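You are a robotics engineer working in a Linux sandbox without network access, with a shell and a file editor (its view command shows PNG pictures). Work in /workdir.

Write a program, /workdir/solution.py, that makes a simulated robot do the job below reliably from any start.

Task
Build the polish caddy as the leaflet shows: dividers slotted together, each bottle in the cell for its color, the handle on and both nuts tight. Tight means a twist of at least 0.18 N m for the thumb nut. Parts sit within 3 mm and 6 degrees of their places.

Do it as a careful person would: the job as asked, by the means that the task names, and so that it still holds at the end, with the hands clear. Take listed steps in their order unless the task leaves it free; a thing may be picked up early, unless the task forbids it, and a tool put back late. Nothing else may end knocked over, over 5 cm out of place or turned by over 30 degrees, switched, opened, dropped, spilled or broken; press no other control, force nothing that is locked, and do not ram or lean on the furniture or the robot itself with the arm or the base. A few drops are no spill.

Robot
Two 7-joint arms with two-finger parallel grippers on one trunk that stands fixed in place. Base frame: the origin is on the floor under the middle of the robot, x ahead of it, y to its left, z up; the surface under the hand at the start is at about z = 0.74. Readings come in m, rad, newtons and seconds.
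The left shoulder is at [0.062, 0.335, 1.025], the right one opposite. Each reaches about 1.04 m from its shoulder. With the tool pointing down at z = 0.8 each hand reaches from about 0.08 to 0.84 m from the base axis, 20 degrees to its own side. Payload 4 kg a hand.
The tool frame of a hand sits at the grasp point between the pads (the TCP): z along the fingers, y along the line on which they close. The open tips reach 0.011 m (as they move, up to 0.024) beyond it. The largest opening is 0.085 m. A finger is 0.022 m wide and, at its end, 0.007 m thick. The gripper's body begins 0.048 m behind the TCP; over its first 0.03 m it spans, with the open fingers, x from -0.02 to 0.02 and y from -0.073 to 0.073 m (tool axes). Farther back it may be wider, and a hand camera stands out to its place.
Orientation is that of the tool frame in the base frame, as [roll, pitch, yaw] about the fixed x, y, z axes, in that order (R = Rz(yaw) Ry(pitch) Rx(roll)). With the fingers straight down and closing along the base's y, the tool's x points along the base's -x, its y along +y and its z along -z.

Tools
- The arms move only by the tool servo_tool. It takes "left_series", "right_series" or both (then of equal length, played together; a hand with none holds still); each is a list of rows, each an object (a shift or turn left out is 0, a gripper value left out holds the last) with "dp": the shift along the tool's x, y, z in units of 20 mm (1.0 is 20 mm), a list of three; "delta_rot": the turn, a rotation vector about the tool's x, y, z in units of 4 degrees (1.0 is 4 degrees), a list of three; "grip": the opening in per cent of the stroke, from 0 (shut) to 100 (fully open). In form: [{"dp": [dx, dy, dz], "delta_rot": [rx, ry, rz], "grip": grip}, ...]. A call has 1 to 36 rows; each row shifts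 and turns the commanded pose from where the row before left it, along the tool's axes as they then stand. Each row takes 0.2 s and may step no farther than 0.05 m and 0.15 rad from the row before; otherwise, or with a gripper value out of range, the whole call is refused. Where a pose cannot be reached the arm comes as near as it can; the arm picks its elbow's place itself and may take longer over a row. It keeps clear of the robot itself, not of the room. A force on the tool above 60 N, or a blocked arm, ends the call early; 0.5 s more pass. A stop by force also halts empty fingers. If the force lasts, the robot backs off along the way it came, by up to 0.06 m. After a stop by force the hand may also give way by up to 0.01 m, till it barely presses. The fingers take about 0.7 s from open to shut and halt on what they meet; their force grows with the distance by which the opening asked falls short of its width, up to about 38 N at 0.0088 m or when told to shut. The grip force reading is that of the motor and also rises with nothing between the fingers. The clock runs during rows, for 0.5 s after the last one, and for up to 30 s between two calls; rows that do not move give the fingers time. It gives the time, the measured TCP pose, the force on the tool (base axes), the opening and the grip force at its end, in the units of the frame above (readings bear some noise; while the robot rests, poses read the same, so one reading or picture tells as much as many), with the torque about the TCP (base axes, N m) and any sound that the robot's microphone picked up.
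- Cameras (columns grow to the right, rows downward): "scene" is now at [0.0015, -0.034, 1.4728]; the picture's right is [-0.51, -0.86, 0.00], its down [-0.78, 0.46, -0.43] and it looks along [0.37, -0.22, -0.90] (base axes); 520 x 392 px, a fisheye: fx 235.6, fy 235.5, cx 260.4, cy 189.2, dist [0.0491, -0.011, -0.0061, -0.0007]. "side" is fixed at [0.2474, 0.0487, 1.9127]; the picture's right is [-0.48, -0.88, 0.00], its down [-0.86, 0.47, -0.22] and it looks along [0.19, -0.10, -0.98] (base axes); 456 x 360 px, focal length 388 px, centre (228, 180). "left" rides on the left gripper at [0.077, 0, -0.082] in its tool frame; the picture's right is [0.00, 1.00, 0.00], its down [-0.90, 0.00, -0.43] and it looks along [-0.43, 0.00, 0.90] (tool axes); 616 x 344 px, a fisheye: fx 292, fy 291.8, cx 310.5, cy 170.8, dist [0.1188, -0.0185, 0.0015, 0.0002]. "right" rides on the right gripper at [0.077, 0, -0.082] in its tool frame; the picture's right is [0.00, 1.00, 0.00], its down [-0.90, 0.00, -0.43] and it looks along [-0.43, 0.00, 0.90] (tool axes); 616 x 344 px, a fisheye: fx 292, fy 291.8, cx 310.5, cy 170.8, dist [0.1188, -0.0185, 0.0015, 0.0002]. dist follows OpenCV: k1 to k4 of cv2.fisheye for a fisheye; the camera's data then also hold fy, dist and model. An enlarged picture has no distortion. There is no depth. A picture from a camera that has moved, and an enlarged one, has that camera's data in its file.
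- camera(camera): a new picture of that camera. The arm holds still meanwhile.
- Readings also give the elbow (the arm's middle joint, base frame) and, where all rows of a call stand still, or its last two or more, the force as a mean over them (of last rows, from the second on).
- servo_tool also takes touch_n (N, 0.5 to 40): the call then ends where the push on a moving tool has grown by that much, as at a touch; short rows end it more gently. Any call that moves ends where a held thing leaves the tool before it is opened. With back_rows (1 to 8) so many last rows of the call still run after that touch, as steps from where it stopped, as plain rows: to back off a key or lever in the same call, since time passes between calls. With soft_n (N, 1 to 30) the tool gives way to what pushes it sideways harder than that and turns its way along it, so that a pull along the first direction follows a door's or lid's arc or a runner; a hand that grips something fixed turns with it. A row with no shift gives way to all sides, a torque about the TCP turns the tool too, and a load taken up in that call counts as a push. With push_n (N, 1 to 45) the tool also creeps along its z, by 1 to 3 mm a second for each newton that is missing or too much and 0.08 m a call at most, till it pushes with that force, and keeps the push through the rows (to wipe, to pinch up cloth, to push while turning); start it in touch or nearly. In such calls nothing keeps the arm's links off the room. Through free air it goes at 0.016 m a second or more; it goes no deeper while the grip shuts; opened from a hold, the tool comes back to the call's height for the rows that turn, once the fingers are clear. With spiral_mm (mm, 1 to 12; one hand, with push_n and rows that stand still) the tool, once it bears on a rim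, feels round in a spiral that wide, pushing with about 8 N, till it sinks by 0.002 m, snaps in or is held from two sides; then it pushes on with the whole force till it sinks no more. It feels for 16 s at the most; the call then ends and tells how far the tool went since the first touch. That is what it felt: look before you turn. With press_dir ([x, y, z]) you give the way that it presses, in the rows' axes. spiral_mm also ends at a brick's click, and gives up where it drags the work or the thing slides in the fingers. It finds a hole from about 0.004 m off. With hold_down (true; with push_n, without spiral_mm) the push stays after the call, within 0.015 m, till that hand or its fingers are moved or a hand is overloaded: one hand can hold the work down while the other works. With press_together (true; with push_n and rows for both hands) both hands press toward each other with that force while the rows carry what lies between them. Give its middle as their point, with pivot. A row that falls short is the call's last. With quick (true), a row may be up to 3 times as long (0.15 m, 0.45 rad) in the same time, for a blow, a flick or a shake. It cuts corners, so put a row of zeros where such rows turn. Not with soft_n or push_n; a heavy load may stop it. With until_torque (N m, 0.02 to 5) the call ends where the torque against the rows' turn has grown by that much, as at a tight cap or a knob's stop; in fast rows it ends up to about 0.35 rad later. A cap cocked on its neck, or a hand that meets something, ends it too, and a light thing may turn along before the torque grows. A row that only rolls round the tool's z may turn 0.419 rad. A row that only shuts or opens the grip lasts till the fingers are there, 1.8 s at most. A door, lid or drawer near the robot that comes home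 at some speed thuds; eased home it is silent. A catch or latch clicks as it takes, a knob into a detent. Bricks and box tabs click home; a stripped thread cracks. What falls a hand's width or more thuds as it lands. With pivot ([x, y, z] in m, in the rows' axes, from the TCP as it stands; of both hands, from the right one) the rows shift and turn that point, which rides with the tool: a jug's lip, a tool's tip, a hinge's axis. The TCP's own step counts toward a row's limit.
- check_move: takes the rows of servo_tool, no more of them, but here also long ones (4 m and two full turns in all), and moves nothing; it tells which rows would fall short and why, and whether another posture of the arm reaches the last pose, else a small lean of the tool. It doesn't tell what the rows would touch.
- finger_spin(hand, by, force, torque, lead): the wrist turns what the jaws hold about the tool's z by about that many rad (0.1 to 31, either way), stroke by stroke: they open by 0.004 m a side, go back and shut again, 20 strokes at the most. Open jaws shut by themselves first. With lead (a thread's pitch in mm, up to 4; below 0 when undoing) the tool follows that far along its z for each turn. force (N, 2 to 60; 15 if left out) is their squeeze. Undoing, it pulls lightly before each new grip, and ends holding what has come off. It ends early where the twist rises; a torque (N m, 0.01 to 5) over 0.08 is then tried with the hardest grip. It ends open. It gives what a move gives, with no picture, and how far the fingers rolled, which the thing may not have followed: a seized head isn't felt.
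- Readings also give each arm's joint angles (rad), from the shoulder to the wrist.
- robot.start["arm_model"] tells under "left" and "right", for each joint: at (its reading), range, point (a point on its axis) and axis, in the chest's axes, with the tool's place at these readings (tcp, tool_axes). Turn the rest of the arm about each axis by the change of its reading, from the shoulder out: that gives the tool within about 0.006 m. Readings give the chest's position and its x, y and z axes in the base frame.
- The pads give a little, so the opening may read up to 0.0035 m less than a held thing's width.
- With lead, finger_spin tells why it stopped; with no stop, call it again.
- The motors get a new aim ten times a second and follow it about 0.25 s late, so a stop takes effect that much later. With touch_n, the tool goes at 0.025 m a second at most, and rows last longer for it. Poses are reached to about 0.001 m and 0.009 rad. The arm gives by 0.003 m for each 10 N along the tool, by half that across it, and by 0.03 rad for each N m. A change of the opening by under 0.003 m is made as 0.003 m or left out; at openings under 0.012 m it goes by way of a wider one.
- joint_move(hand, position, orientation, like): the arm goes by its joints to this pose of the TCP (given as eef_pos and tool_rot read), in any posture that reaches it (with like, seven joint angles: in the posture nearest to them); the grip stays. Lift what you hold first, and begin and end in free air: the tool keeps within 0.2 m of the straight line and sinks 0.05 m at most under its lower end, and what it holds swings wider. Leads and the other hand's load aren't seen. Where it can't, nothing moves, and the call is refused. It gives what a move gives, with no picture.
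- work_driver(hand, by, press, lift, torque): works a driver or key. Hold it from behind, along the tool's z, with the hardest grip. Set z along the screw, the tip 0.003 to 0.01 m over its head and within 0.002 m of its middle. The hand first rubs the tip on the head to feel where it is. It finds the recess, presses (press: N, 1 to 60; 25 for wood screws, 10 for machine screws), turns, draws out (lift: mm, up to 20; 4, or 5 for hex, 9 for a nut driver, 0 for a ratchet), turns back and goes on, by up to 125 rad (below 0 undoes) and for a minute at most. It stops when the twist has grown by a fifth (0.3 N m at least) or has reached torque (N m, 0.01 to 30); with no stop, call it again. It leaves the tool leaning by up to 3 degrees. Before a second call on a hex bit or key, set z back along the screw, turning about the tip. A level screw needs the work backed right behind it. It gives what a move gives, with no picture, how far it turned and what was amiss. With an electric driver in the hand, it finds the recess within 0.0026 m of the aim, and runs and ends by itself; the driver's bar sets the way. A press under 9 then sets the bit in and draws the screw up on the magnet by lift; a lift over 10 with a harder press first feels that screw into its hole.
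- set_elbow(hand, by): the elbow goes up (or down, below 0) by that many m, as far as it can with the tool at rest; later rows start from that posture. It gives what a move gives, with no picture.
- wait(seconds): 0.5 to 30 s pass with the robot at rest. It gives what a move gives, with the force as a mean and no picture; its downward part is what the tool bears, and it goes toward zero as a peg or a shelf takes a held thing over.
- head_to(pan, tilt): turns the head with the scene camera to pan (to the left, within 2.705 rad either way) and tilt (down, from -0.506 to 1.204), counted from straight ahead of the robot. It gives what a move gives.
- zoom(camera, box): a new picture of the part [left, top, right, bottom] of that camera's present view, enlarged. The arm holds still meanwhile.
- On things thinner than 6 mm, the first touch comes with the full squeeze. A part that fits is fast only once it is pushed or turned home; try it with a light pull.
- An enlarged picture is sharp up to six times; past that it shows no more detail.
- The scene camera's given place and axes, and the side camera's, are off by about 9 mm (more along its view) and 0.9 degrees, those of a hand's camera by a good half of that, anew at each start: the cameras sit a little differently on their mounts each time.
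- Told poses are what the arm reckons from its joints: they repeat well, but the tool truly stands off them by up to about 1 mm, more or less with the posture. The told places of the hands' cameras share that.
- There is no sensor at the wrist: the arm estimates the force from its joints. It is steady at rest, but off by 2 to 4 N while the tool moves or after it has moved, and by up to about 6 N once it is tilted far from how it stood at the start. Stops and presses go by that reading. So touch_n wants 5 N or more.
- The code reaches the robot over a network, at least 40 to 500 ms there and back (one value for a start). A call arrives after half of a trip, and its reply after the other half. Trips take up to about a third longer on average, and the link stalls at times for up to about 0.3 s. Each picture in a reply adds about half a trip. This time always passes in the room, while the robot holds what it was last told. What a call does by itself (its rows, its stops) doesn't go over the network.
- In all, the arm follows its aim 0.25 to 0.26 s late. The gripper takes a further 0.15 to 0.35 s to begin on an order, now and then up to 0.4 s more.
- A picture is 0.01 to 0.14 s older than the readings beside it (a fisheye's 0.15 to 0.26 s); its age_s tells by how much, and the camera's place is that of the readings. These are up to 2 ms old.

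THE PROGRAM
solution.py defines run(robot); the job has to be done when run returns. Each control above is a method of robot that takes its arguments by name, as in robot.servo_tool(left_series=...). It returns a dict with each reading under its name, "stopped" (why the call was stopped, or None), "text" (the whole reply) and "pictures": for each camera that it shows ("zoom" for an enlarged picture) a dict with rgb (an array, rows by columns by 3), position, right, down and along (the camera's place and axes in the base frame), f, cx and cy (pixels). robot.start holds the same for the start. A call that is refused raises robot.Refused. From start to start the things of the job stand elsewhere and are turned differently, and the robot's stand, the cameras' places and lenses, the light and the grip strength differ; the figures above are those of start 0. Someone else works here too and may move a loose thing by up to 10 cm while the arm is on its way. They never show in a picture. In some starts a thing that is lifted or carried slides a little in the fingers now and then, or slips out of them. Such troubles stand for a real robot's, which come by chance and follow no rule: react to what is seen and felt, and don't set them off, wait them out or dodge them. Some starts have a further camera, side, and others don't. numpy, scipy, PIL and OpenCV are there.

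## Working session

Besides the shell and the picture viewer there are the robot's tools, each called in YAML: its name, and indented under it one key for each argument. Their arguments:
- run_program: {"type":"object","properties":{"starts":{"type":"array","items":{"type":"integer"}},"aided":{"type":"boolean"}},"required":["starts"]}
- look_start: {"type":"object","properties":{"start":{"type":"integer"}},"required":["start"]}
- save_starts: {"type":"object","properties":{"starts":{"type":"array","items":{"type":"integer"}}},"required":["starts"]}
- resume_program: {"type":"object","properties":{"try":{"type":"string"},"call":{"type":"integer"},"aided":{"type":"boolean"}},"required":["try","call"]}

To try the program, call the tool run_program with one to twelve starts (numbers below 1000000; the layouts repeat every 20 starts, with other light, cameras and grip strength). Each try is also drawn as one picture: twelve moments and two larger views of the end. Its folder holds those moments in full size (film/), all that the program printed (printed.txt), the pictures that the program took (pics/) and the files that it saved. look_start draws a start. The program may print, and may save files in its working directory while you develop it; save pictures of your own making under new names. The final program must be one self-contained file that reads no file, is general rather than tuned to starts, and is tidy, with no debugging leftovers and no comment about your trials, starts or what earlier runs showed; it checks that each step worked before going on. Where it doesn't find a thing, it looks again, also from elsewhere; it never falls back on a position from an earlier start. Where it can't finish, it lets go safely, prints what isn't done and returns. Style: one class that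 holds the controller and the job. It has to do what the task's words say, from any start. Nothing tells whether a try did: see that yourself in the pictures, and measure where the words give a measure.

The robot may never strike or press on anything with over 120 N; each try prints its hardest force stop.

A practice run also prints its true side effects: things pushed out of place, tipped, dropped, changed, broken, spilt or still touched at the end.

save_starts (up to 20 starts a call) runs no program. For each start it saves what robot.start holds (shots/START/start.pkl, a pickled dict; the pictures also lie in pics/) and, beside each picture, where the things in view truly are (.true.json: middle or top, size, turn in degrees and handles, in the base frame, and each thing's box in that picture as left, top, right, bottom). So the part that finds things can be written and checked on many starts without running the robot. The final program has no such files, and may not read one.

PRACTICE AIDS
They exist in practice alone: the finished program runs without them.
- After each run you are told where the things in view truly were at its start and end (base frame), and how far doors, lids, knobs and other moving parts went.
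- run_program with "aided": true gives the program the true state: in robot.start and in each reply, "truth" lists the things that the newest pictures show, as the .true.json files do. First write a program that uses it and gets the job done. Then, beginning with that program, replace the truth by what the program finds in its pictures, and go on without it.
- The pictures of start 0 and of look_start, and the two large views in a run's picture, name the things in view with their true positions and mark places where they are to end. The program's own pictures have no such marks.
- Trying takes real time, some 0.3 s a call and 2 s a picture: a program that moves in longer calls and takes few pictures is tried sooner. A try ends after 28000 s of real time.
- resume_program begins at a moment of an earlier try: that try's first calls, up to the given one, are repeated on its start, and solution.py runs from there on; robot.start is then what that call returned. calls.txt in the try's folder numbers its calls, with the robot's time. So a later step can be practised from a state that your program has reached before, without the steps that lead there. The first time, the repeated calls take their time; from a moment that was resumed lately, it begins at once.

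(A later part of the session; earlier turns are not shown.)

run_program:
  starts: [13,21,22,23,24,25,26,27,28,29,30,31]
  aided: true

```text
start 13: the program ran to its end; ended at 356 s after 231 calls; force stops 0; side effects: none; picture: runs/025_start13/film.png
truly, at the start (base frame, m): caddy base middle [0.55, -0.028, 0.759], turned 89.0 degrees; long divider middle [0.597, 0.29, 0.767], turned -104.0 degrees; short divider middle [0.562, 0.359, 0.767], turned -104.0 degrees; short divider middle [0.534, 0.246, 0.767], turned -104.0 degrees; short divider middle [0.513, 0.371, 0.767], turned -104.0 degrees; short divider middle [0.486, 0.258, 0.767], turned -104.0 degrees; gel polish bottle middle [0.372, -0.473, 0.778], turned -90.0 degrees; gel polish bottle middle [0.549, -0.48, 0.778], turned 139.0 degrees; gel polish bottle middle [0.355, -0.235, 0.778], turned 59.0 degrees; gel polish bottle middle [0.434, -0.106, 0.778], turned -174.0 degrees; gel polish bottle middle [0.526, -0.285, 0.778], turned 111.0 degrees; gel polish bottle middle [0.409, -0.568, 0.778], turned 69.0 degrees; gel polish bottle middle [0.741, -0.138, 0.778], turned -152.0 degrees; gel polish bottle middle [0.463, -0.3, 0.778], turned -55.0 degrees; gel polish bottle middle [0.519, -0.41, 0.778], turned -111.0 degrees; gel polish bottle middle [0.725, -0.059, 0.778], turned -175.0 degrees
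truly, at the end (base frame, m): caddy base middle [0.55, -0.028, 0.759], turned 89.0 degrees; long divider middle [0.549, -0.027, 0.773], turned 89.0 degrees; short divider middle [0.563, 0.359, 0.767], turned -104.0 degrees; short divider middle [0.543, 0.018, 0.792], turned 46.0 degrees; short divider middle [0.514, 0.371, 0.767], turned -104.0 degrees; short divider middle [0.487, 0.258, 0.767], turned -104.0 degrees; gel polish bottle middle [0.372, -0.473, 0.778], turned -90.0 degrees; gel polish bottle middle [0.549, -0.48, 0.778], turned 139.0 degrees; gel polish bottle middle [0.355, -0.235, 0.778], turned 59.0 degrees; gel polish bottle middle [0.434, -0.106, 0.778], turned -174.0 degrees; gel polish bottle middle [0.526, -0.285, 0.778], turned 111.0 degrees; gel polish bottle middle [0.409, -0.568, 0.778], turned 69.0 degrees; gel polish bottle middle [0.741, -0.138, 0.778], turned -152.0 degrees; gel polish bottle middle [0.463, -0.3, 0.778], turned -55.0 degrees; gel polish bottle middle [0.519, -0.41, 0.778], turned -111.0 degrees; gel polish bottle middle [0.725, -0.059, 0.778], turned -175.0 degrees
Stopped: the short divider 1 is not to be found.
Not done: short divider 1, short divider 2, short divider 3, short divider 4, pink bottle, purple bottle, blue bottle, white bottle, black bottle, red bottle, orange bottle, yellow bottle, green bottle, teal bottle, handle, nut 1, nut 2.

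start 21: the program ran to its end; ended at 2405 s after 1483 calls; force stops 0; side effects: none; picture: runs/025_start21/film.png
truly, at the start (base frame, m): caddy base middle [0.522, -0.004, 0.759], turned -87.0 degrees; long divider middle [0.568, 0.318, 0.767], turned -89.0 degrees; short divider middle [0.518, 0.376, 0.767], turned -89.0 degrees; short divider middle [0.519, 0.26, 0.767], turned -89.0 degrees; short divider middle [0.468, 0.375, 0.767], turned -89.0 degrees; short divider middle [0.469, 0.259, 0.767], turned -89.0 degrees; gel polish bottle middle [0.405, -0.244, 0.778], turned 73.0 degrees; gel polish bottle middle [0.367, -0.05, 0.778], turned -153.0 degrees; gel polish bottle middle [0.424, -0.177, 0.778], turned 131.0 degrees; gel polish bottle middle [0.694, -0.414, 0.778], turned 21.0 degrees; gel polish bottle middle [0.692, -0.144, 0.778], turned 77.0 degrees; gel polish bottle middle [0.55, -0.241, 0.778], turned -26.0 degrees; gel polish bottle middle [0.587, -0.391, 0.778], turned -70.0 degrees; gel polish bottle middle [0.627, -0.291, 0.778], turned 26.0 degrees; gel polish bottle middle [0.452, -0.347, 0.778], turned 67.0 degrees; gel polish bottle middle [0.368, 0.011, 0.778], turned -23.0 degrees
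truly, at the end (base frame, m): caddy base middle [0.533, 0.003, 0.759], turned -84.0 degrees; long divider middle [0.533, 0.003, 0.773], turned -84.0 degrees; short divider middle [0.531, 0.023, 0.773], turned -174.0 degrees; short divider middle [0.526, 0.063, 0.773], turned 6.0 degrees; short divider middle [0.54, -0.057, 0.773], turned -174.0 degrees; short divider middle [0.535, -0.017, 0.773], turned 6.0 degrees; gel polish bottle middle [0.504, 0.081, 0.792], turned 96.0 degrees; gel polish bottle middle [0.508, 0.041, 0.792], turned -146.0 degrees; gel polish bottle middle [0.514, 0.0, 0.792], turned 153.0 degrees; gel polish bottle middle [0.517, -0.039, 0.792], turned 75.0 degrees; gel polish bottle middle [0.521, -0.079, 0.792], turned 109.0 degrees; gel polish bottle middle [0.544, 0.083, 0.792], turned 9.0 degrees; gel polish bottle middle [0.549, 0.045, 0.792], turned -3.0 degrees; gel polish bottle middle [0.553, 0.005, 0.792], turned 87.0 degrees; gel polish bottle middle [0.557, -0.035, 0.792], turned 141.0 degrees; gel polish bottle middle [0.562, -0.074, 0.792], turned -8.0 degrees
The caddy is built.

start 22: the program ran to its end; ended at 2016 s after 1586 calls; force stops 0; side effects: none; picture: runs/025_start22/film.png
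truly, at the start (base frame, m): caddy base middle [0.359, -0.133, 0.759], turned -97.0 degrees; long divider middle [0.46, 0.17, 0.767], turned -90.0 degrees; short divider middle [0.41, 0.228, 0.767], turned -90.0 degrees; short divider middle [0.41, 0.112, 0.767], turned -90.0 degrees; short divider middle [0.36, 0.228, 0.767], turned -90.0 degrees; short divider middle [0.36, 0.112, 0.767], turned -90.0 degrees; gel polish bottle middle [0.377, -0.456, 0.778], turned 22.0 degrees; gel polish bottle middle [0.478, -0.248, 0.778], turned -65.0 degrees; gel polish bottle middle [0.451, -0.52, 0.778], turned 174.0 degrees; gel polish bottle middle [0.297, -0.647, 0.778], turned 43.0 degrees; gel polish bottle middle [0.473, -0.314, 0.778], turned -45.0 degrees; gel polish bottle middle [0.278, -0.496, 0.778], turned -143.0 degrees; gel polish bottle middle [0.532, -0.417, 0.778], turned 118.0 degrees; gel polish bottle middle [0.278, -0.372, 0.778], turned -129.0 degrees; gel polish bottle middle [0.376, -0.582, 0.778], turned 97.0 degrees; gel polish bottle middle [0.465, -0.407, 0.778], turned -44.0 degrees
truly, at the end (base frame, m): caddy base middle [0.372, -0.12, 0.759], turned -93.0 degrees; long divider middle [0.372, -0.12, 0.773], turned -93.0 degrees; short divider middle [0.373, -0.1, 0.773], turned -3.0 degrees; short divider middle [0.374, -0.06, 0.773], turned 178.0 degrees; short divider middle [0.369, -0.179, 0.773], turned 177.0 degrees; short divider middle [0.37, -0.14, 0.773], turned 177.0 degrees; gel polish bottle middle [0.355, -0.04, 0.792], turned 67.0 degrees; gel polish bottle middle [0.355, -0.08, 0.792], turned -40.0 degrees; gel polish bottle middle [0.352, -0.12, 0.792], turned -111.0 degrees; gel polish bottle middle [0.35, -0.159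, 0.792], turned 53.0 degrees; gel polish bottle middle [0.348, -0.199, 0.792], turned -6.0 degrees; gel polish bottle middle [0.395, -0.042, 0.792], turned -54.0 degrees; gel polish bottle middle [0.394, -0.082, 0.792], turned -176.0 degrees; gel polish bottle middle [0.392, -0.119, 0.792], turned -130.0 degrees; gel polish bottle middle [0.39, -0.161, 0.792], turned -160.0 degrees; gel polish bottle middle [0.388, -0.202, 0.792], turned 18.0 degrees
The caddy is built.

start 23: the program ran to its end; ended at 1751 s after 1452 calls; force stops 0; side effects: none; picture: runs/025_start23/film.png
truly, at the start (base frame, m): caddy base middle [0.539, -0.127, 0.759], turned -89.0 degrees; long divider middle [0.499, 0.21, 0.767], turned -73.0 degrees; short divider middle [0.434, 0.251, 0.767], turned -73.0 degrees; short divider middle [0.468, 0.14, 0.767], turned -73.0 degrees; short divider middle [0.386, 0.237, 0.767], turned -73.0 degrees; short divider middle [0.42, 0.126, 0.767], turned -73.0 degrees; gel polish bottle middle [0.528, -0.495, 0.778], turned -150.0 degrees; gel polish bottle middle [0.365, -0.568, 0.778], turned 171.0 degrees; gel polish bottle middle [0.429, -0.548, 0.778], turned -21.0 degrees; gel polish bottle middle [0.71, -0.261, 0.778], turned 116.0 degrees; gel polish bottle middle [0.413, -0.378, 0.778], turned -107.0 degrees; gel polish bottle middle [0.38, -0.315, 0.778], turned 146.0 degrees; gel polish bottle middle [0.582, -0.356, 0.778], turned 3.0 degrees; gel polish bottle middle [0.766, -0.295, 0.778], turned 95.0 degrees; gel polish bottle middle [0.616, -0.514, 0.778], turned 53.0 degrees; gel polish bottle middle [0.38, 0.004, 0.778], turned 117.0 degrees
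truly, at the end (base frame, m): caddy base middle [0.541, -0.126, 0.759], turned -89.0 degrees; long divider middle [0.541, -0.126, 0.773], turned -89.0 degrees; short divider middle [0.541, -0.106, 0.773], turned 1.0 degrees; short divider middle [0.54, -0.066, 0.773], turned 1.0 degrees; short divider middle [0.543, -0.185, 0.773], turned -179.0 degrees; short divider middle [0.542, -0.146, 0.773], turned -179.0 degrees; gel polish bottle middle [0.519, -0.046, 0.792], turned -123.0 degrees; gel polish bottle middle [0.521, -0.087, 0.792], turned -100.0 degrees; gel polish bottle middle [0.52, -0.128, 0.792], turned 51.0 degrees; gel polish bottle middle [0.521, -0.167, 0.792], turned 71.0 degrees; gel polish bottle middle [0.522, -0.207, 0.792], turned -53.0 degrees; gel polish bottle middle [0.557, -0.047, 0.792], turned -179.0 degrees; gel polish bottle middle [0.56, -0.084, 0.792], turned -37.0 degrees; gel polish bottle middle [0.561, -0.127, 0.792], turned 131.0 degrees; gel polish bottle middle [0.56, -0.167, 0.792], turned 120.0 degrees; gel polish bottle middle [0.562, -0.205, 0.792], turned 34.0 degrees
The caddy is built.

start 24: the program ran to its end; ended at 1763 s after 1422 calls; force stops 0; side effects: none; picture: runs/025_start24/film.png
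truly, at the start (base frame, m): caddy base middle [0.584, -0.019, 0.759], turned 94.0 degrees; long divider middle [0.604, 0.298, 0.767], turned -81.0 degrees; short divider middle [0.546, 0.348, 0.767], turned -81.0 degrees; short divider middle [0.563, 0.233, 0.767], turned -81.0 degrees; short divider middle [0.497, 0.34, 0.767], turned -81.0 degrees; short divider middle [0.514, 0.226, 0.767], turned -81.0 degrees; gel polish bottle middle [0.577, -0.535, 0.778], turned -70.0 degrees; gel polish bottle middle [0.695, -0.226, 0.778], turned 66.0 degrees; gel polish bottle middle [0.484, -0.412, 0.778], turned 79.0 degrees; gel polish bottle middle [0.462, -0.029, 0.778], turned -126.0 degrees; gel polish bottle middle [0.417, -0.366, 0.778], turned -117.0 degrees; gel polish bottle middle [0.636, -0.397, 0.778], turned -39.0 degrees; gel polish bottle middle [0.456, -0.088, 0.778], turned 69.0 degrees; gel polish bottle middle [0.492, -0.328, 0.778], turned -33.0 degrees; gel polish bottle middle [0.488, -0.26, 0.778], turned 172.0 degrees; gel polish bottle middle [0.389, -0.011, 0.778], turned 110.0 degrees
truly, at the end (base frame, m): caddy base middle [0.585, -0.018, 0.759], turned 95.0 degrees; long divider middle [0.585, -0.018, 0.773], turned -86.0 degrees; short divider middle [0.587, -0.038, 0.773], turned 5.0 degrees; short divider middle [0.589, -0.078, 0.773], turned 5.0 degrees; short divider middle [0.58, 0.043, 0.773], turned 5.0 degrees; short divider middle [0.583, 0.003, 0.773], turned 5.0 degrees; gel polish bottle middle [0.61, -0.096, 0.792], turned -26.0 degrees; gel polish bottle middle [0.609, -0.057, 0.792], turned 101.0 degrees; gel polish bottle middle [0.604, -0.015, 0.792], turned 146.0 degrees; gel polish bottle middle [0.601,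 0.026, 0.792], turned -120.0 degrees; gel polish bottle middle [0.598, 0.064, 0.792], turned -67.0 degrees; gel polish bottle middle [0.571, -0.099, 0.792], turned -11.0 degrees; gel polish bottle middle [0.568, -0.062, 0.792], turned 99.0 degrees; gel polish bottle middle [0.564, -0.02, 0.792], turned 25.0 degrees; gel polish bottle middle [0.562, 0.02, 0.792], turned -131.0 degrees; gel polish bottle middle [0.559, 0.061, 0.792], turned 101.0 degrees
The caddy is built.

start 25: the program ran to its end; ended at 2709 s after 1574 calls; force stops 0; side effects: none; picture: runs/025_start25/film.png
truly, at the start (base frame, m): caddy base middle [0.414, 0.01, 0.759], turned -91.0 degrees; long divider middle [0.51, 0.35, 0.767], turned -93.0 degrees; short divider middle [0.463, 0.41, 0.767], turned -93.0 degrees; short divider middle [0.458, 0.294, 0.767], turned -93.0 degrees; short divider middle [0.413, 0.413, 0.767], turned -93.0 degrees; short divider middle [0.408, 0.297, 0.767], turned -93.0 degrees; gel polish bottle middle [0.455, -0.384, 0.778], turned -53.0 degrees; gel polish bottle middle [0.338, -0.353, 0.778], turned -1.0 degrees; gel polish bottle middle [0.433, -0.228, 0.778], turned 178.0 degrees; gel polish bottle middle [0.267, -0.166, 0.778], turned -89.0 degrees; gel polish bottle middle [0.266, -0.426, 0.778], turned -61.0 degrees; gel polish bottle middle [0.409, -0.454, 0.778], turned -114.0 degrees; gel polish bottle middle [0.302, -0.49, 0.778], turned 125.0 degrees; gel polish bottle middle [0.356, -0.249, 0.778], turned -94.0 degrees; gel polish bottle middle [0.316, -0.095, 0.778], turned 107.0 degrees; gel polish bottle middle [0.578, -0.239, 0.778], turned -174.0 degrees
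truly, at the end (base frame, m): caddy base middle [0.415, 0.012, 0.759], turned -91.0 degrees; long divider middle [0.415, 0.012, 0.773], turned 89.0 degrees; short divider middle [0.415, 0.032, 0.773], turned 179.0 degrees; short divider middle [0.415, 0.072, 0.773], turned -1.0 degrees; short divider middle [0.414, -0.048, 0.773], turned 179.0 degrees; short divider middle [0.414, -0.008, 0.773], turned -1.0 degrees; gel polish bottle middle [0.396, 0.092, 0.792], turned -16.0 degrees; gel polish bottle middle [0.395, 0.052, 0.792], turned 38.0 degrees; gel polish bottle middle [0.395, 0.011, 0.792], turned -145.0 degrees; gel polish bottle middle [0.393, -0.029, 0.792], turned -78.0 degrees; gel polish bottle middle [0.394, -0.067, 0.792], turned 49.0 degrees; gel polish bottle middle [0.435, 0.091, 0.792], turned -55.0 degrees; gel polish bottle middle [0.435, 0.052, 0.792], turned -137.0 degrees; gel polish bottle middle [0.434, 0.011, 0.792], turned -53.0 degrees; gel polish bottle middle [0.435, -0.029, 0.792], turned 132.0 degrees; gel polish bottle middle [0.434, -0.068, 0.792], turned -127.0 degrees
The caddy is built.

start 26: the program ran to its end; ended at 1177 s after 807 calls; force stops 0; side effects: none; picture: runs/025_start26/film.png
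truly, at the start (base frame, m): caddy base middle [0.624, -0.059, 0.759], turned 88.0 degrees; long divider middle [0.704, 0.344, 0.767], turned -88.0 degrees; short divider middle [0.652, 0.4, 0.767], turned -88.0 degrees; short divider middle [0.657, 0.284, 0.767], turned -88.0 degrees; short divider middle [0.602, 0.398, 0.767], turned -88.0 degrees; short divider middle [0.607, 0.282, 0.767], turned -88.0 degrees; gel polish bottle middle [0.66, -0.323, 0.778], turned -35.0 degrees; gel polish bottle middle [0.758, -0.276, 0.778], turned -166.0 degrees; gel polish bottle middle [0.583, -0.43, 0.778], turned 152.0 degrees; gel polish bottle middle [0.532, -0.26, 0.778], turned -178.0 degrees; gel polish bottle middle [0.511, -0.004, 0.778], turned 111.0 degrees; gel polish bottle middle [0.76, -0.432, 0.778], turned -70.0 degrees; gel polish bottle middle [0.863, -0.098, 0.778], turned -149.0 degrees; gel polish bottle middle [0.468, -0.107, 0.778], turned -14.0 degrees; gel polish bottle middle [0.515, -0.476, 0.778], turned 84.0 degrees; gel polish bottle middle [0.449, -0.463, 0.778], turned -136.0 degrees
truly, at the end (base frame, m): caddy base middle [0.625, -0.059, 0.759], turned 88.0 degrees; long divider middle [0.625, -0.059, 0.773], turned -92.0 degrees; short divider middle [0.624, -0.079, 0.773], turned 178.0 degrees; short divider middle [0.623, -0.118, 0.773], turned -2.0 degrees; short divider middle [0.627, 0.001, 0.773], turned 178.0 degrees; short divider middle [0.626, -0.038, 0.773], turned -2.0 degrees; gel polish bottle middle [0.642, -0.14, 0.792], turned -26.0 degrees; gel polish bottle middle [0.643, -0.098, 0.792], turned -132.0 degrees; gel polish bottle middle [0.646, -0.061, 0.792], turned -158.0 degrees; gel polish bottle middle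 [0.645, -0.02, 0.792], turned -138.0 degrees; gel polish bottle middle [0.647, 0.022, 0.792], turned 94.0 degrees; gel polish bottle middle [0.601, -0.138, 0.792], turned -51.0 degrees; gel polish bottle middle [0.604, -0.099, 0.792], turned 95.0 degrees; gel polish bottle middle [0.604, -0.058, 0.792], turned 11.0 degrees; gel polish bottle middle [0.605, -0.019, 0.792], turned 164.0 degrees; gel polish bottle middle [0.607, 0.022, 0.792], turned -59.0 degrees
Stopped: the handle is not to be found.
Not done: handle, nut 1, nut 2.

start 27: the program ran to its end; ended at 2142 s after 1662 calls; force stops 0; side effects: none; picture: runs/025_start27/film.png
truly, at the start (base frame, m): caddy base middle [0.471, 0.055, 0.759], turned 83.0 degrees; long divider middle [0.501, 0.371, 0.767], turned -92.0 degrees; short divider middle [0.453, 0.431, 0.767], turned -92.0 degrees; short divider middle [0.449, 0.315, 0.767], turned -92.0 degrees; short divider middle [0.403, 0.432, 0.767], turned -92.0 degrees; short divider middle [0.399, 0.316, 0.767], turned -92.0 degrees; gel polish bottle middle [0.414, -0.307, 0.778], turned 134.0 degrees; gel polish bottle middle [0.48, -0.335, 0.778], turned 166.0 degrees; gel polish bottle middle [0.488, -0.227, 0.778], turned -107.0 degrees; gel polish bottle middle [0.313, -0.411, 0.778], turned -64.0 degrees; gel polish bottle middle [0.387, -0.388, 0.778], turned -164.0 degrees; gel polish bottle middle [0.346, -0.188, 0.778], turned 95.0 degrees; gel polish bottle middle [0.561, -0.474, 0.778], turned -146.0 degrees; gel polish bottle middle [0.634, -0.208, 0.778], turned 21.0 degrees; gel polish bottle middle [0.406, -0.473, 0.778], turned 148.0 degrees; gel polish bottle middle [0.352, -0.247, 0.778], turned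 81.0 degrees
truly, at the end (base frame, m): caddy base middle [0.476, 0.057, 0.759], turned 84.0 degrees; long divider middle [0.475, 0.057, 0.773], turned 84.0 degrees; short divider middle [0.473, 0.037, 0.773], turned 174.0 degrees; short divider middle [0.47, -0.002, 0.773], turned -6.0 degrees; short divider middle [0.481, 0.116, 0.773], turned 174.0 degrees; short divider middle [0.477, 0.077, 0.773], turned -6.0 degrees; gel polish bottle middle [0.486, -0.026, 0.792], turned 152.0 degrees; gel polish bottle middle [0.491, 0.014, 0.792], turned -151.0 degrees; gel polish bottle middle [0.497, 0.054, 0.792], turned 4.0 degrees; gel polish bottle middle [0.5, 0.094, 0.792], turned 79.0 degrees; gel polish bottle middle [0.504, 0.134, 0.792], turned -26.0 degrees; gel polish bottle middle [0.447, -0.022, 0.792], turned 90.0 degrees; gel polish bottle middle [0.451, 0.019, 0.792], turned -81.0 degrees; gel polish bottle middle [0.456, 0.059, 0.792], turned 58.0 degrees; gel polish bottle middle [0.46, 0.098, 0.792], turned -136.0 degrees; gel polish bottle middle [0.463, 0.138, 0.792], turned 115.0 degrees
The caddy is built.

start 28: the program ran to its end; ended at 1962 s after 1356 calls; force stops 0; side effects: none; picture: runs/025_start28/film.png
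truly, at the start (base frame, m): caddy base middle [0.58, -0.028, 0.759], turned -94.0 degrees; long divider middle [0.587, 0.384, 0.767], turned -54.0 degrees; short divider middle [0.513, 0.401, 0.767], turned -54.0 degrees; short divider middle [0.582, 0.308, 0.767], turned -54.0 degrees; short divider middle [0.472, 0.371, 0.767], turned -54.0 degrees; short divider middle [0.541, 0.278, 0.767], turned -54.0 degrees; gel polish bottle middle [0.482, -0.228, 0.778], turned 36.0 degrees; gel polish bottle middle [0.483, -0.067, 0.778], turned -117.0 degrees; gel polish bottle middle [0.496, -0.385, 0.778], turned 144.0 degrees; gel polish bottle middle [0.521, -0.488, 0.778], turned -87.0 degrees; gel polish bottle middle [0.658, -0.266, 0.778], turned 100.0 degrees; gel polish bottle middle [0.371, -0.188, 0.778], turned -120.0 degrees; gel polish bottle middle [0.714, -0.249, 0.778], turned 68.0 degrees; gel polish bottle middle [0.564, -0.308, 0.778], turned 23.0 degrees; gel polish bottle middle [0.444, -0.481, 0.778], turned -113.0 degrees; gel polish bottle middle [0.738, -0.432, 0.778], turned 70.0 degrees
truly, at the end (base frame, m): caddy base middle [0.579, -0.027, 0.759], turned -93.0 degrees; long divider middle [0.579, -0.028, 0.773], turned -93.0 degrees; short divider middle [0.58, -0.007, 0.773], turned -3.0 degrees; short divider middle [0.583, 0.032, 0.773], turned -3.0 degrees; short divider middle [0.576, -0.087, 0.773], turned -3.0 degrees; short divider middle [0.578, -0.048, 0.773], turned -3.0 degrees; gel polish bottle middle [0.565, 0.053, 0.792], turned 55.0 degrees; gel polish bottle middle [0.561, 0.013, 0.792], turned -106.0 degrees; gel polish bottle middle [0.56, -0.029, 0.792], turned 105.0 degrees; gel polish bottle middle [0.557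, -0.067, 0.792], turned -30.0 degrees; gel polish bottle middle [0.555, -0.106, 0.792], turned 133.0 degrees; gel polish bottle middle [0.603, 0.052, 0.792], turned -90.0 degrees; gel polish bottle middle [0.601, 0.012, 0.792], turned 116.0 degrees; gel polish bottle middle [0.599, -0.029, 0.792], turned 80.0 degrees; gel polish bottle middle [0.598, -0.069, 0.792], turned -25.0 degrees; gel polish bottle middle [0.594, -0.108, 0.792], turned 126.0 degrees
The caddy is built.

start 29: the program ran to its end; ended at 699 s after 461 calls; force stops 0; side effects: none; picture: runs/025_start29/film.png
truly, at the start (base frame, m): caddy base middle [0.471, -0.166, 0.759], turned -88.0 degrees; long divider middle [0.424, 0.189, 0.767], turned -97.0 degrees; short divider middle [0.382, 0.253, 0.767], turned -97.0 degrees; short divider middle [0.367, 0.138, 0.767], turned -97.0 degrees; short divider middle [0.332, 0.259, 0.767], turned -97.0 degrees; short divider middle [0.318, 0.144, 0.767], turned -97.0 degrees; gel polish bottle middle [0.33, -0.527, 0.778], turned -98.0 degrees; gel polish bottle middle [0.485, -0.61, 0.778], turned -130.0 degrees; gel polish bottle middle [0.733, -0.207, 0.778], turned 111.0 degrees; gel polish bottle middle [0.523, -0.405, 0.778], turned 18.0 degrees; gel polish bottle middle [0.445, -0.494, 0.778], turned 2.0 degrees; gel polish bottle middle [0.315, -0.3, 0.778], turned -14.0 degrees; gel polish bottle middle [0.375, -0.268, 0.778], turned -44.0 degrees; gel polish bottle middle [0.395, -0.389, 0.778], turned 131.0 degrees; gel polish bottle middle [0.305, -0.638, 0.778], turned 67.0 degrees; gel polish bottle middle [0.58, -0.523, 0.778], turned 90.0 degrees
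truly, at the end (base frame, m): caddy base middle [0.471, -0.166, 0.759], turned -88.0 degrees; long divider middle [0.471, -0.166, 0.773], turned -88.0 degrees; short divider middle [0.47, -0.146, 0.773], turned -178.0 degrees; short divider middle [0.469, -0.106, 0.773], turned -178.0 degrees; short divider middle [0.473, -0.226, 0.773], turned -178.0 degrees; short divider middle [0.472, -0.186, 0.773], turned -178.0 degrees; gel polish bottle middle [0.33, -0.527, 0.778], turned -98.0 degrees; gel polish bottle middle [0.485, -0.61, 0.778], turned -130.0 degrees; gel polish bottle middle [0.733, -0.207, 0.778], turned 111.0 degrees; gel polish bottle middle [0.523, -0.405, 0.778], turned 18.0 degrees; gel polish bottle middle [0.445, -0.494, 0.778], turned 2.0 degrees; gel polish bottle middle [0.487, -0.085, 0.792], turned 3.0 degrees; gel polish bottle middle [0.363, -0.196, 0.757], turned 152.0 degrees; gel polish bottle middle [0.395, -0.389, 0.778], turned 131.0 degrees; gel polish bottle middle [0.305, -0.638, 0.778], turned 67.0 degrees; gel polish bottle middle [0.58, -0.523, 0.778], turned 90.0 degrees
Stopped: no hand can take the purple bottle to its place.
Not done: purple bottle, blue bottle, white bottle, black bottle, red bottle, orange bottle, yellow bottle, green bottle, teal bottle, handle, nut 1, nut 2.

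start 30: the program ran to its end; ended at 1856 s after 1378 calls; force stops 0; side effects: none; picture: runs/025_start30/film.png
truly, at the start (base frame, m): caddy base middle [0.527, -0.141, 0.759], turned -93.0 degrees; long divider middle [0.567, 0.234, 0.767], turned -67.0 degrees; short divider middle [0.498, 0.268, 0.767], turned -67.0 degrees; short divider middle [0.543, 0.161, 0.767], turned -67.0 degrees; short divider middle [0.452, 0.249, 0.767], turned -67.0 degrees; short divider middle [0.497, 0.142, 0.767], turned -67.0 degrees; gel polish bottle middle [0.619, -0.43, 0.778], turned -90.0 degrees; gel polish bottle middle [0.625, -0.491, 0.778], turned -113.0 degrees; gel polish bottle middle [0.576, -0.673, 0.778], turned 145.0 degrees; gel polish bottle middle [0.377, -0.5, 0.778], turned 26.0 degrees; gel polish bottle middle [0.657, -0.368, 0.778], turned 83.0 degrees; gel polish bottle middle [0.524, -0.509, 0.778], turned 81.0 degrees; gel polish bottle middle [0.73, -0.228, 0.778], turned 43.0 degrees; gel polish bottle middle [0.4, -0.329, 0.778], turned -38.0 degrees; gel polish bottle middle [0.444, -0.477, 0.778], turned -82.0 degrees; gel polish bottle middle [0.412, -0.148, 0.778], turned 46.0 degrees
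truly, at the end (base frame, m): caddy base middle [0.527, -0.14, 0.759], turned -93.0 degrees; long divider middle [0.528, -0.141, 0.773], turned -93.0 degrees; short divider middle [0.528, -0.121, 0.773], turned -3.0 degrees; short divider middle [0.531, -0.081, 0.773], turned -3.0 degrees; short divider middle [0.525, -0.2, 0.773], turned 177.0 degrees; short divider middle [0.526, -0.16, 0.773], turned 177.0 degrees; gel polish bottle middle [0.511, -0.061, 0.792], turned -66.0 degrees; gel polish bottle middle [0.51, -0.1, 0.792], turned -55.0 degrees; gel polish bottle middle [0.507, -0.141, 0.792], turned -133.0 degrees; gel polish bottle middle [0.506, -0.18, 0.792], turned 99.0 degrees; gel polish bottle middle [0.503, -0.219, 0.792], turned 124.0 degrees; gel polish bottle middle [0.551, -0.063, 0.792], turned 134.0 degrees; gel polish bottle middle [0.549, -0.103, 0.792], turned 97.0 degrees; gel polish bottle middle [0.548, -0.143, 0.792], turned 18.0 degrees; gel polish bottle middle [0.546, -0.182, 0.792], turned -1.0 degrees; gel polish bottle middle [0.543, -0.221, 0.792], turned 72.0 degrees
The caddy is built.

start 31: the program ran to its end; ended at 1851 s after 1410 calls; force stops 0; side effects: none; picture: runs/025_start31/film.png
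truly, at the start (base frame, m): caddy base middle [0.55, 0.059, 0.759], turned -96.0 degrees; long divider middle [0.631, 0.42, 0.767], turned -83.0 degrees; short divider middle [0.575, 0.472, 0.767], turned -83.0 degrees; short divider middle [0.588, 0.357, 0.767], turned -83.0 degrees; short divider middle [0.525, 0.467, 0.767], turned -83.0 degrees; short divider middle [0.538, 0.351, 0.767], turned -83.0 degrees; gel polish bottle middle [0.413, -0.027, 0.778], turned -151.0 degrees; gel polish bottle middle [0.803, -0.169, 0.778], turned 96.0 degrees; gel polish bottle middle [0.487, -0.263, 0.778], turned -30.0 degrees; gel polish bottle middle [0.724, -0.18, 0.778], turned 137.0 degrees; gel polish bottle middle [0.51, -0.354, 0.778], turned -13.0 degrees; gel polish bottle middle [0.399, -0.09, 0.778], turned 79.0 degrees; gel polish bottle middle [0.685, -0.324, 0.778], turned -123.0 degrees; gel polish bottle middle [0.413, -0.25, 0.778], turned 121.0 degrees; gel polish bottle middle [0.539, -0.152, 0.778], turned -176.0 degrees; gel polish bottle middle [0.566, -0.245, 0.778], turned -115.0 degrees
truly, at the end (base frame, m): caddy base middle [0.55, 0.059, 0.759], turned -96.0 degrees; long divider middle [0.55, 0.059, 0.773], turned 84.0 degrees; short divider middle [0.552, 0.079, 0.773], turned 174.0 degrees; short divider middle [0.556, 0.118, 0.773], turned -6.0 degrees; short divider middle [0.545, -0.001, 0.773], turned 174.0 degrees; short divider middle [0.548, 0.039, 0.773], turned -6.0 degrees; gel polish bottle middle [0.537, 0.14, 0.792], turned -122.0 degrees; gel polish bottle middle [0.534, 0.1, 0.792], turned 131.0 degrees; gel polish bottle middle [0.533, 0.061, 0.792], turned 3.0 degrees; gel polish bottle middle [0.527, 0.021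, 0.792], turned 158.0 degrees; gel polish bottle middle [0.523, -0.019, 0.792], turned 26.0 degrees; gel polish bottle middle [0.578, 0.136, 0.792], turned 102.0 degrees; gel polish bottle middle [0.574, 0.096, 0.792], turned -66.0 degrees; gel polish bottle middle [0.57, 0.056, 0.792], turned 155.0 degrees; gel polish bottle middle [0.567, 0.017, 0.792], turned -147.0 degrees; gel polish bottle middle [0.563, -0.024, 0.792], turned -70.0 degrees
The caddy is built.
```

```bash
cd /workdir && python3 ev.py 025 && wc -l src/*.py dev.py
```

```text
13 |s1: ins!25*3 againL201 LOST#201(618.0,26.7,163.2,15.1)None DROP#202 travel! c!short[21]0.11 loc!short*6 END 355.6 231 506.6
21 END 2404. 1483 3005.
22 END 2016. 1586 2785.
23 |s2: ins!23 |s4: ins!22 END 1751. 1452 2461.
24 |s3: ins!24 |nut1: ins!14 END 1763. 1422 2402.
25 |long: ins!22 |s3: ins!20*3 againL328 ins!20 ins!19 END 2708. 1574 3276.
26 |handle: LOST#772(624.7,-59.4,27.6,88.3)base ins!0 g![101]0.84/0.11 sits! c!handle[102]0.13 loc!handle*6 END 1177. 807 1393.
27 |s3: ins!26 ins!24 ins!25 againL298 ins!26 END 2142. 1662 3039.
28 END 1961. 1356 2505.
29 |s2: LOST#172(381.9,252.9,38.6,82.7)rack DROP#173 pick! againR182 |s4: ins!24*2 |purple: LOST#450(374.4,-268.0,30.5,10.7)None DROP#451 pick! DROP#452 travel! c!purple[54]0.02 loc+purple END 696.5 461 929.4
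30 |s3: ins!24 END 1855. 1378 2445.
31 END 1850. 1410 2407.
  179 src/a_head.py
  131 src/b_parts.py
  182 src/c_move.py
  167 src/d_fit.py
  144 src/e_find.py
  128 src/f_survey.py
   59 src/g_plan.py
  254 src/h_job.py
    4 src/z_run.py
  106 dev.py
 1354 total
```

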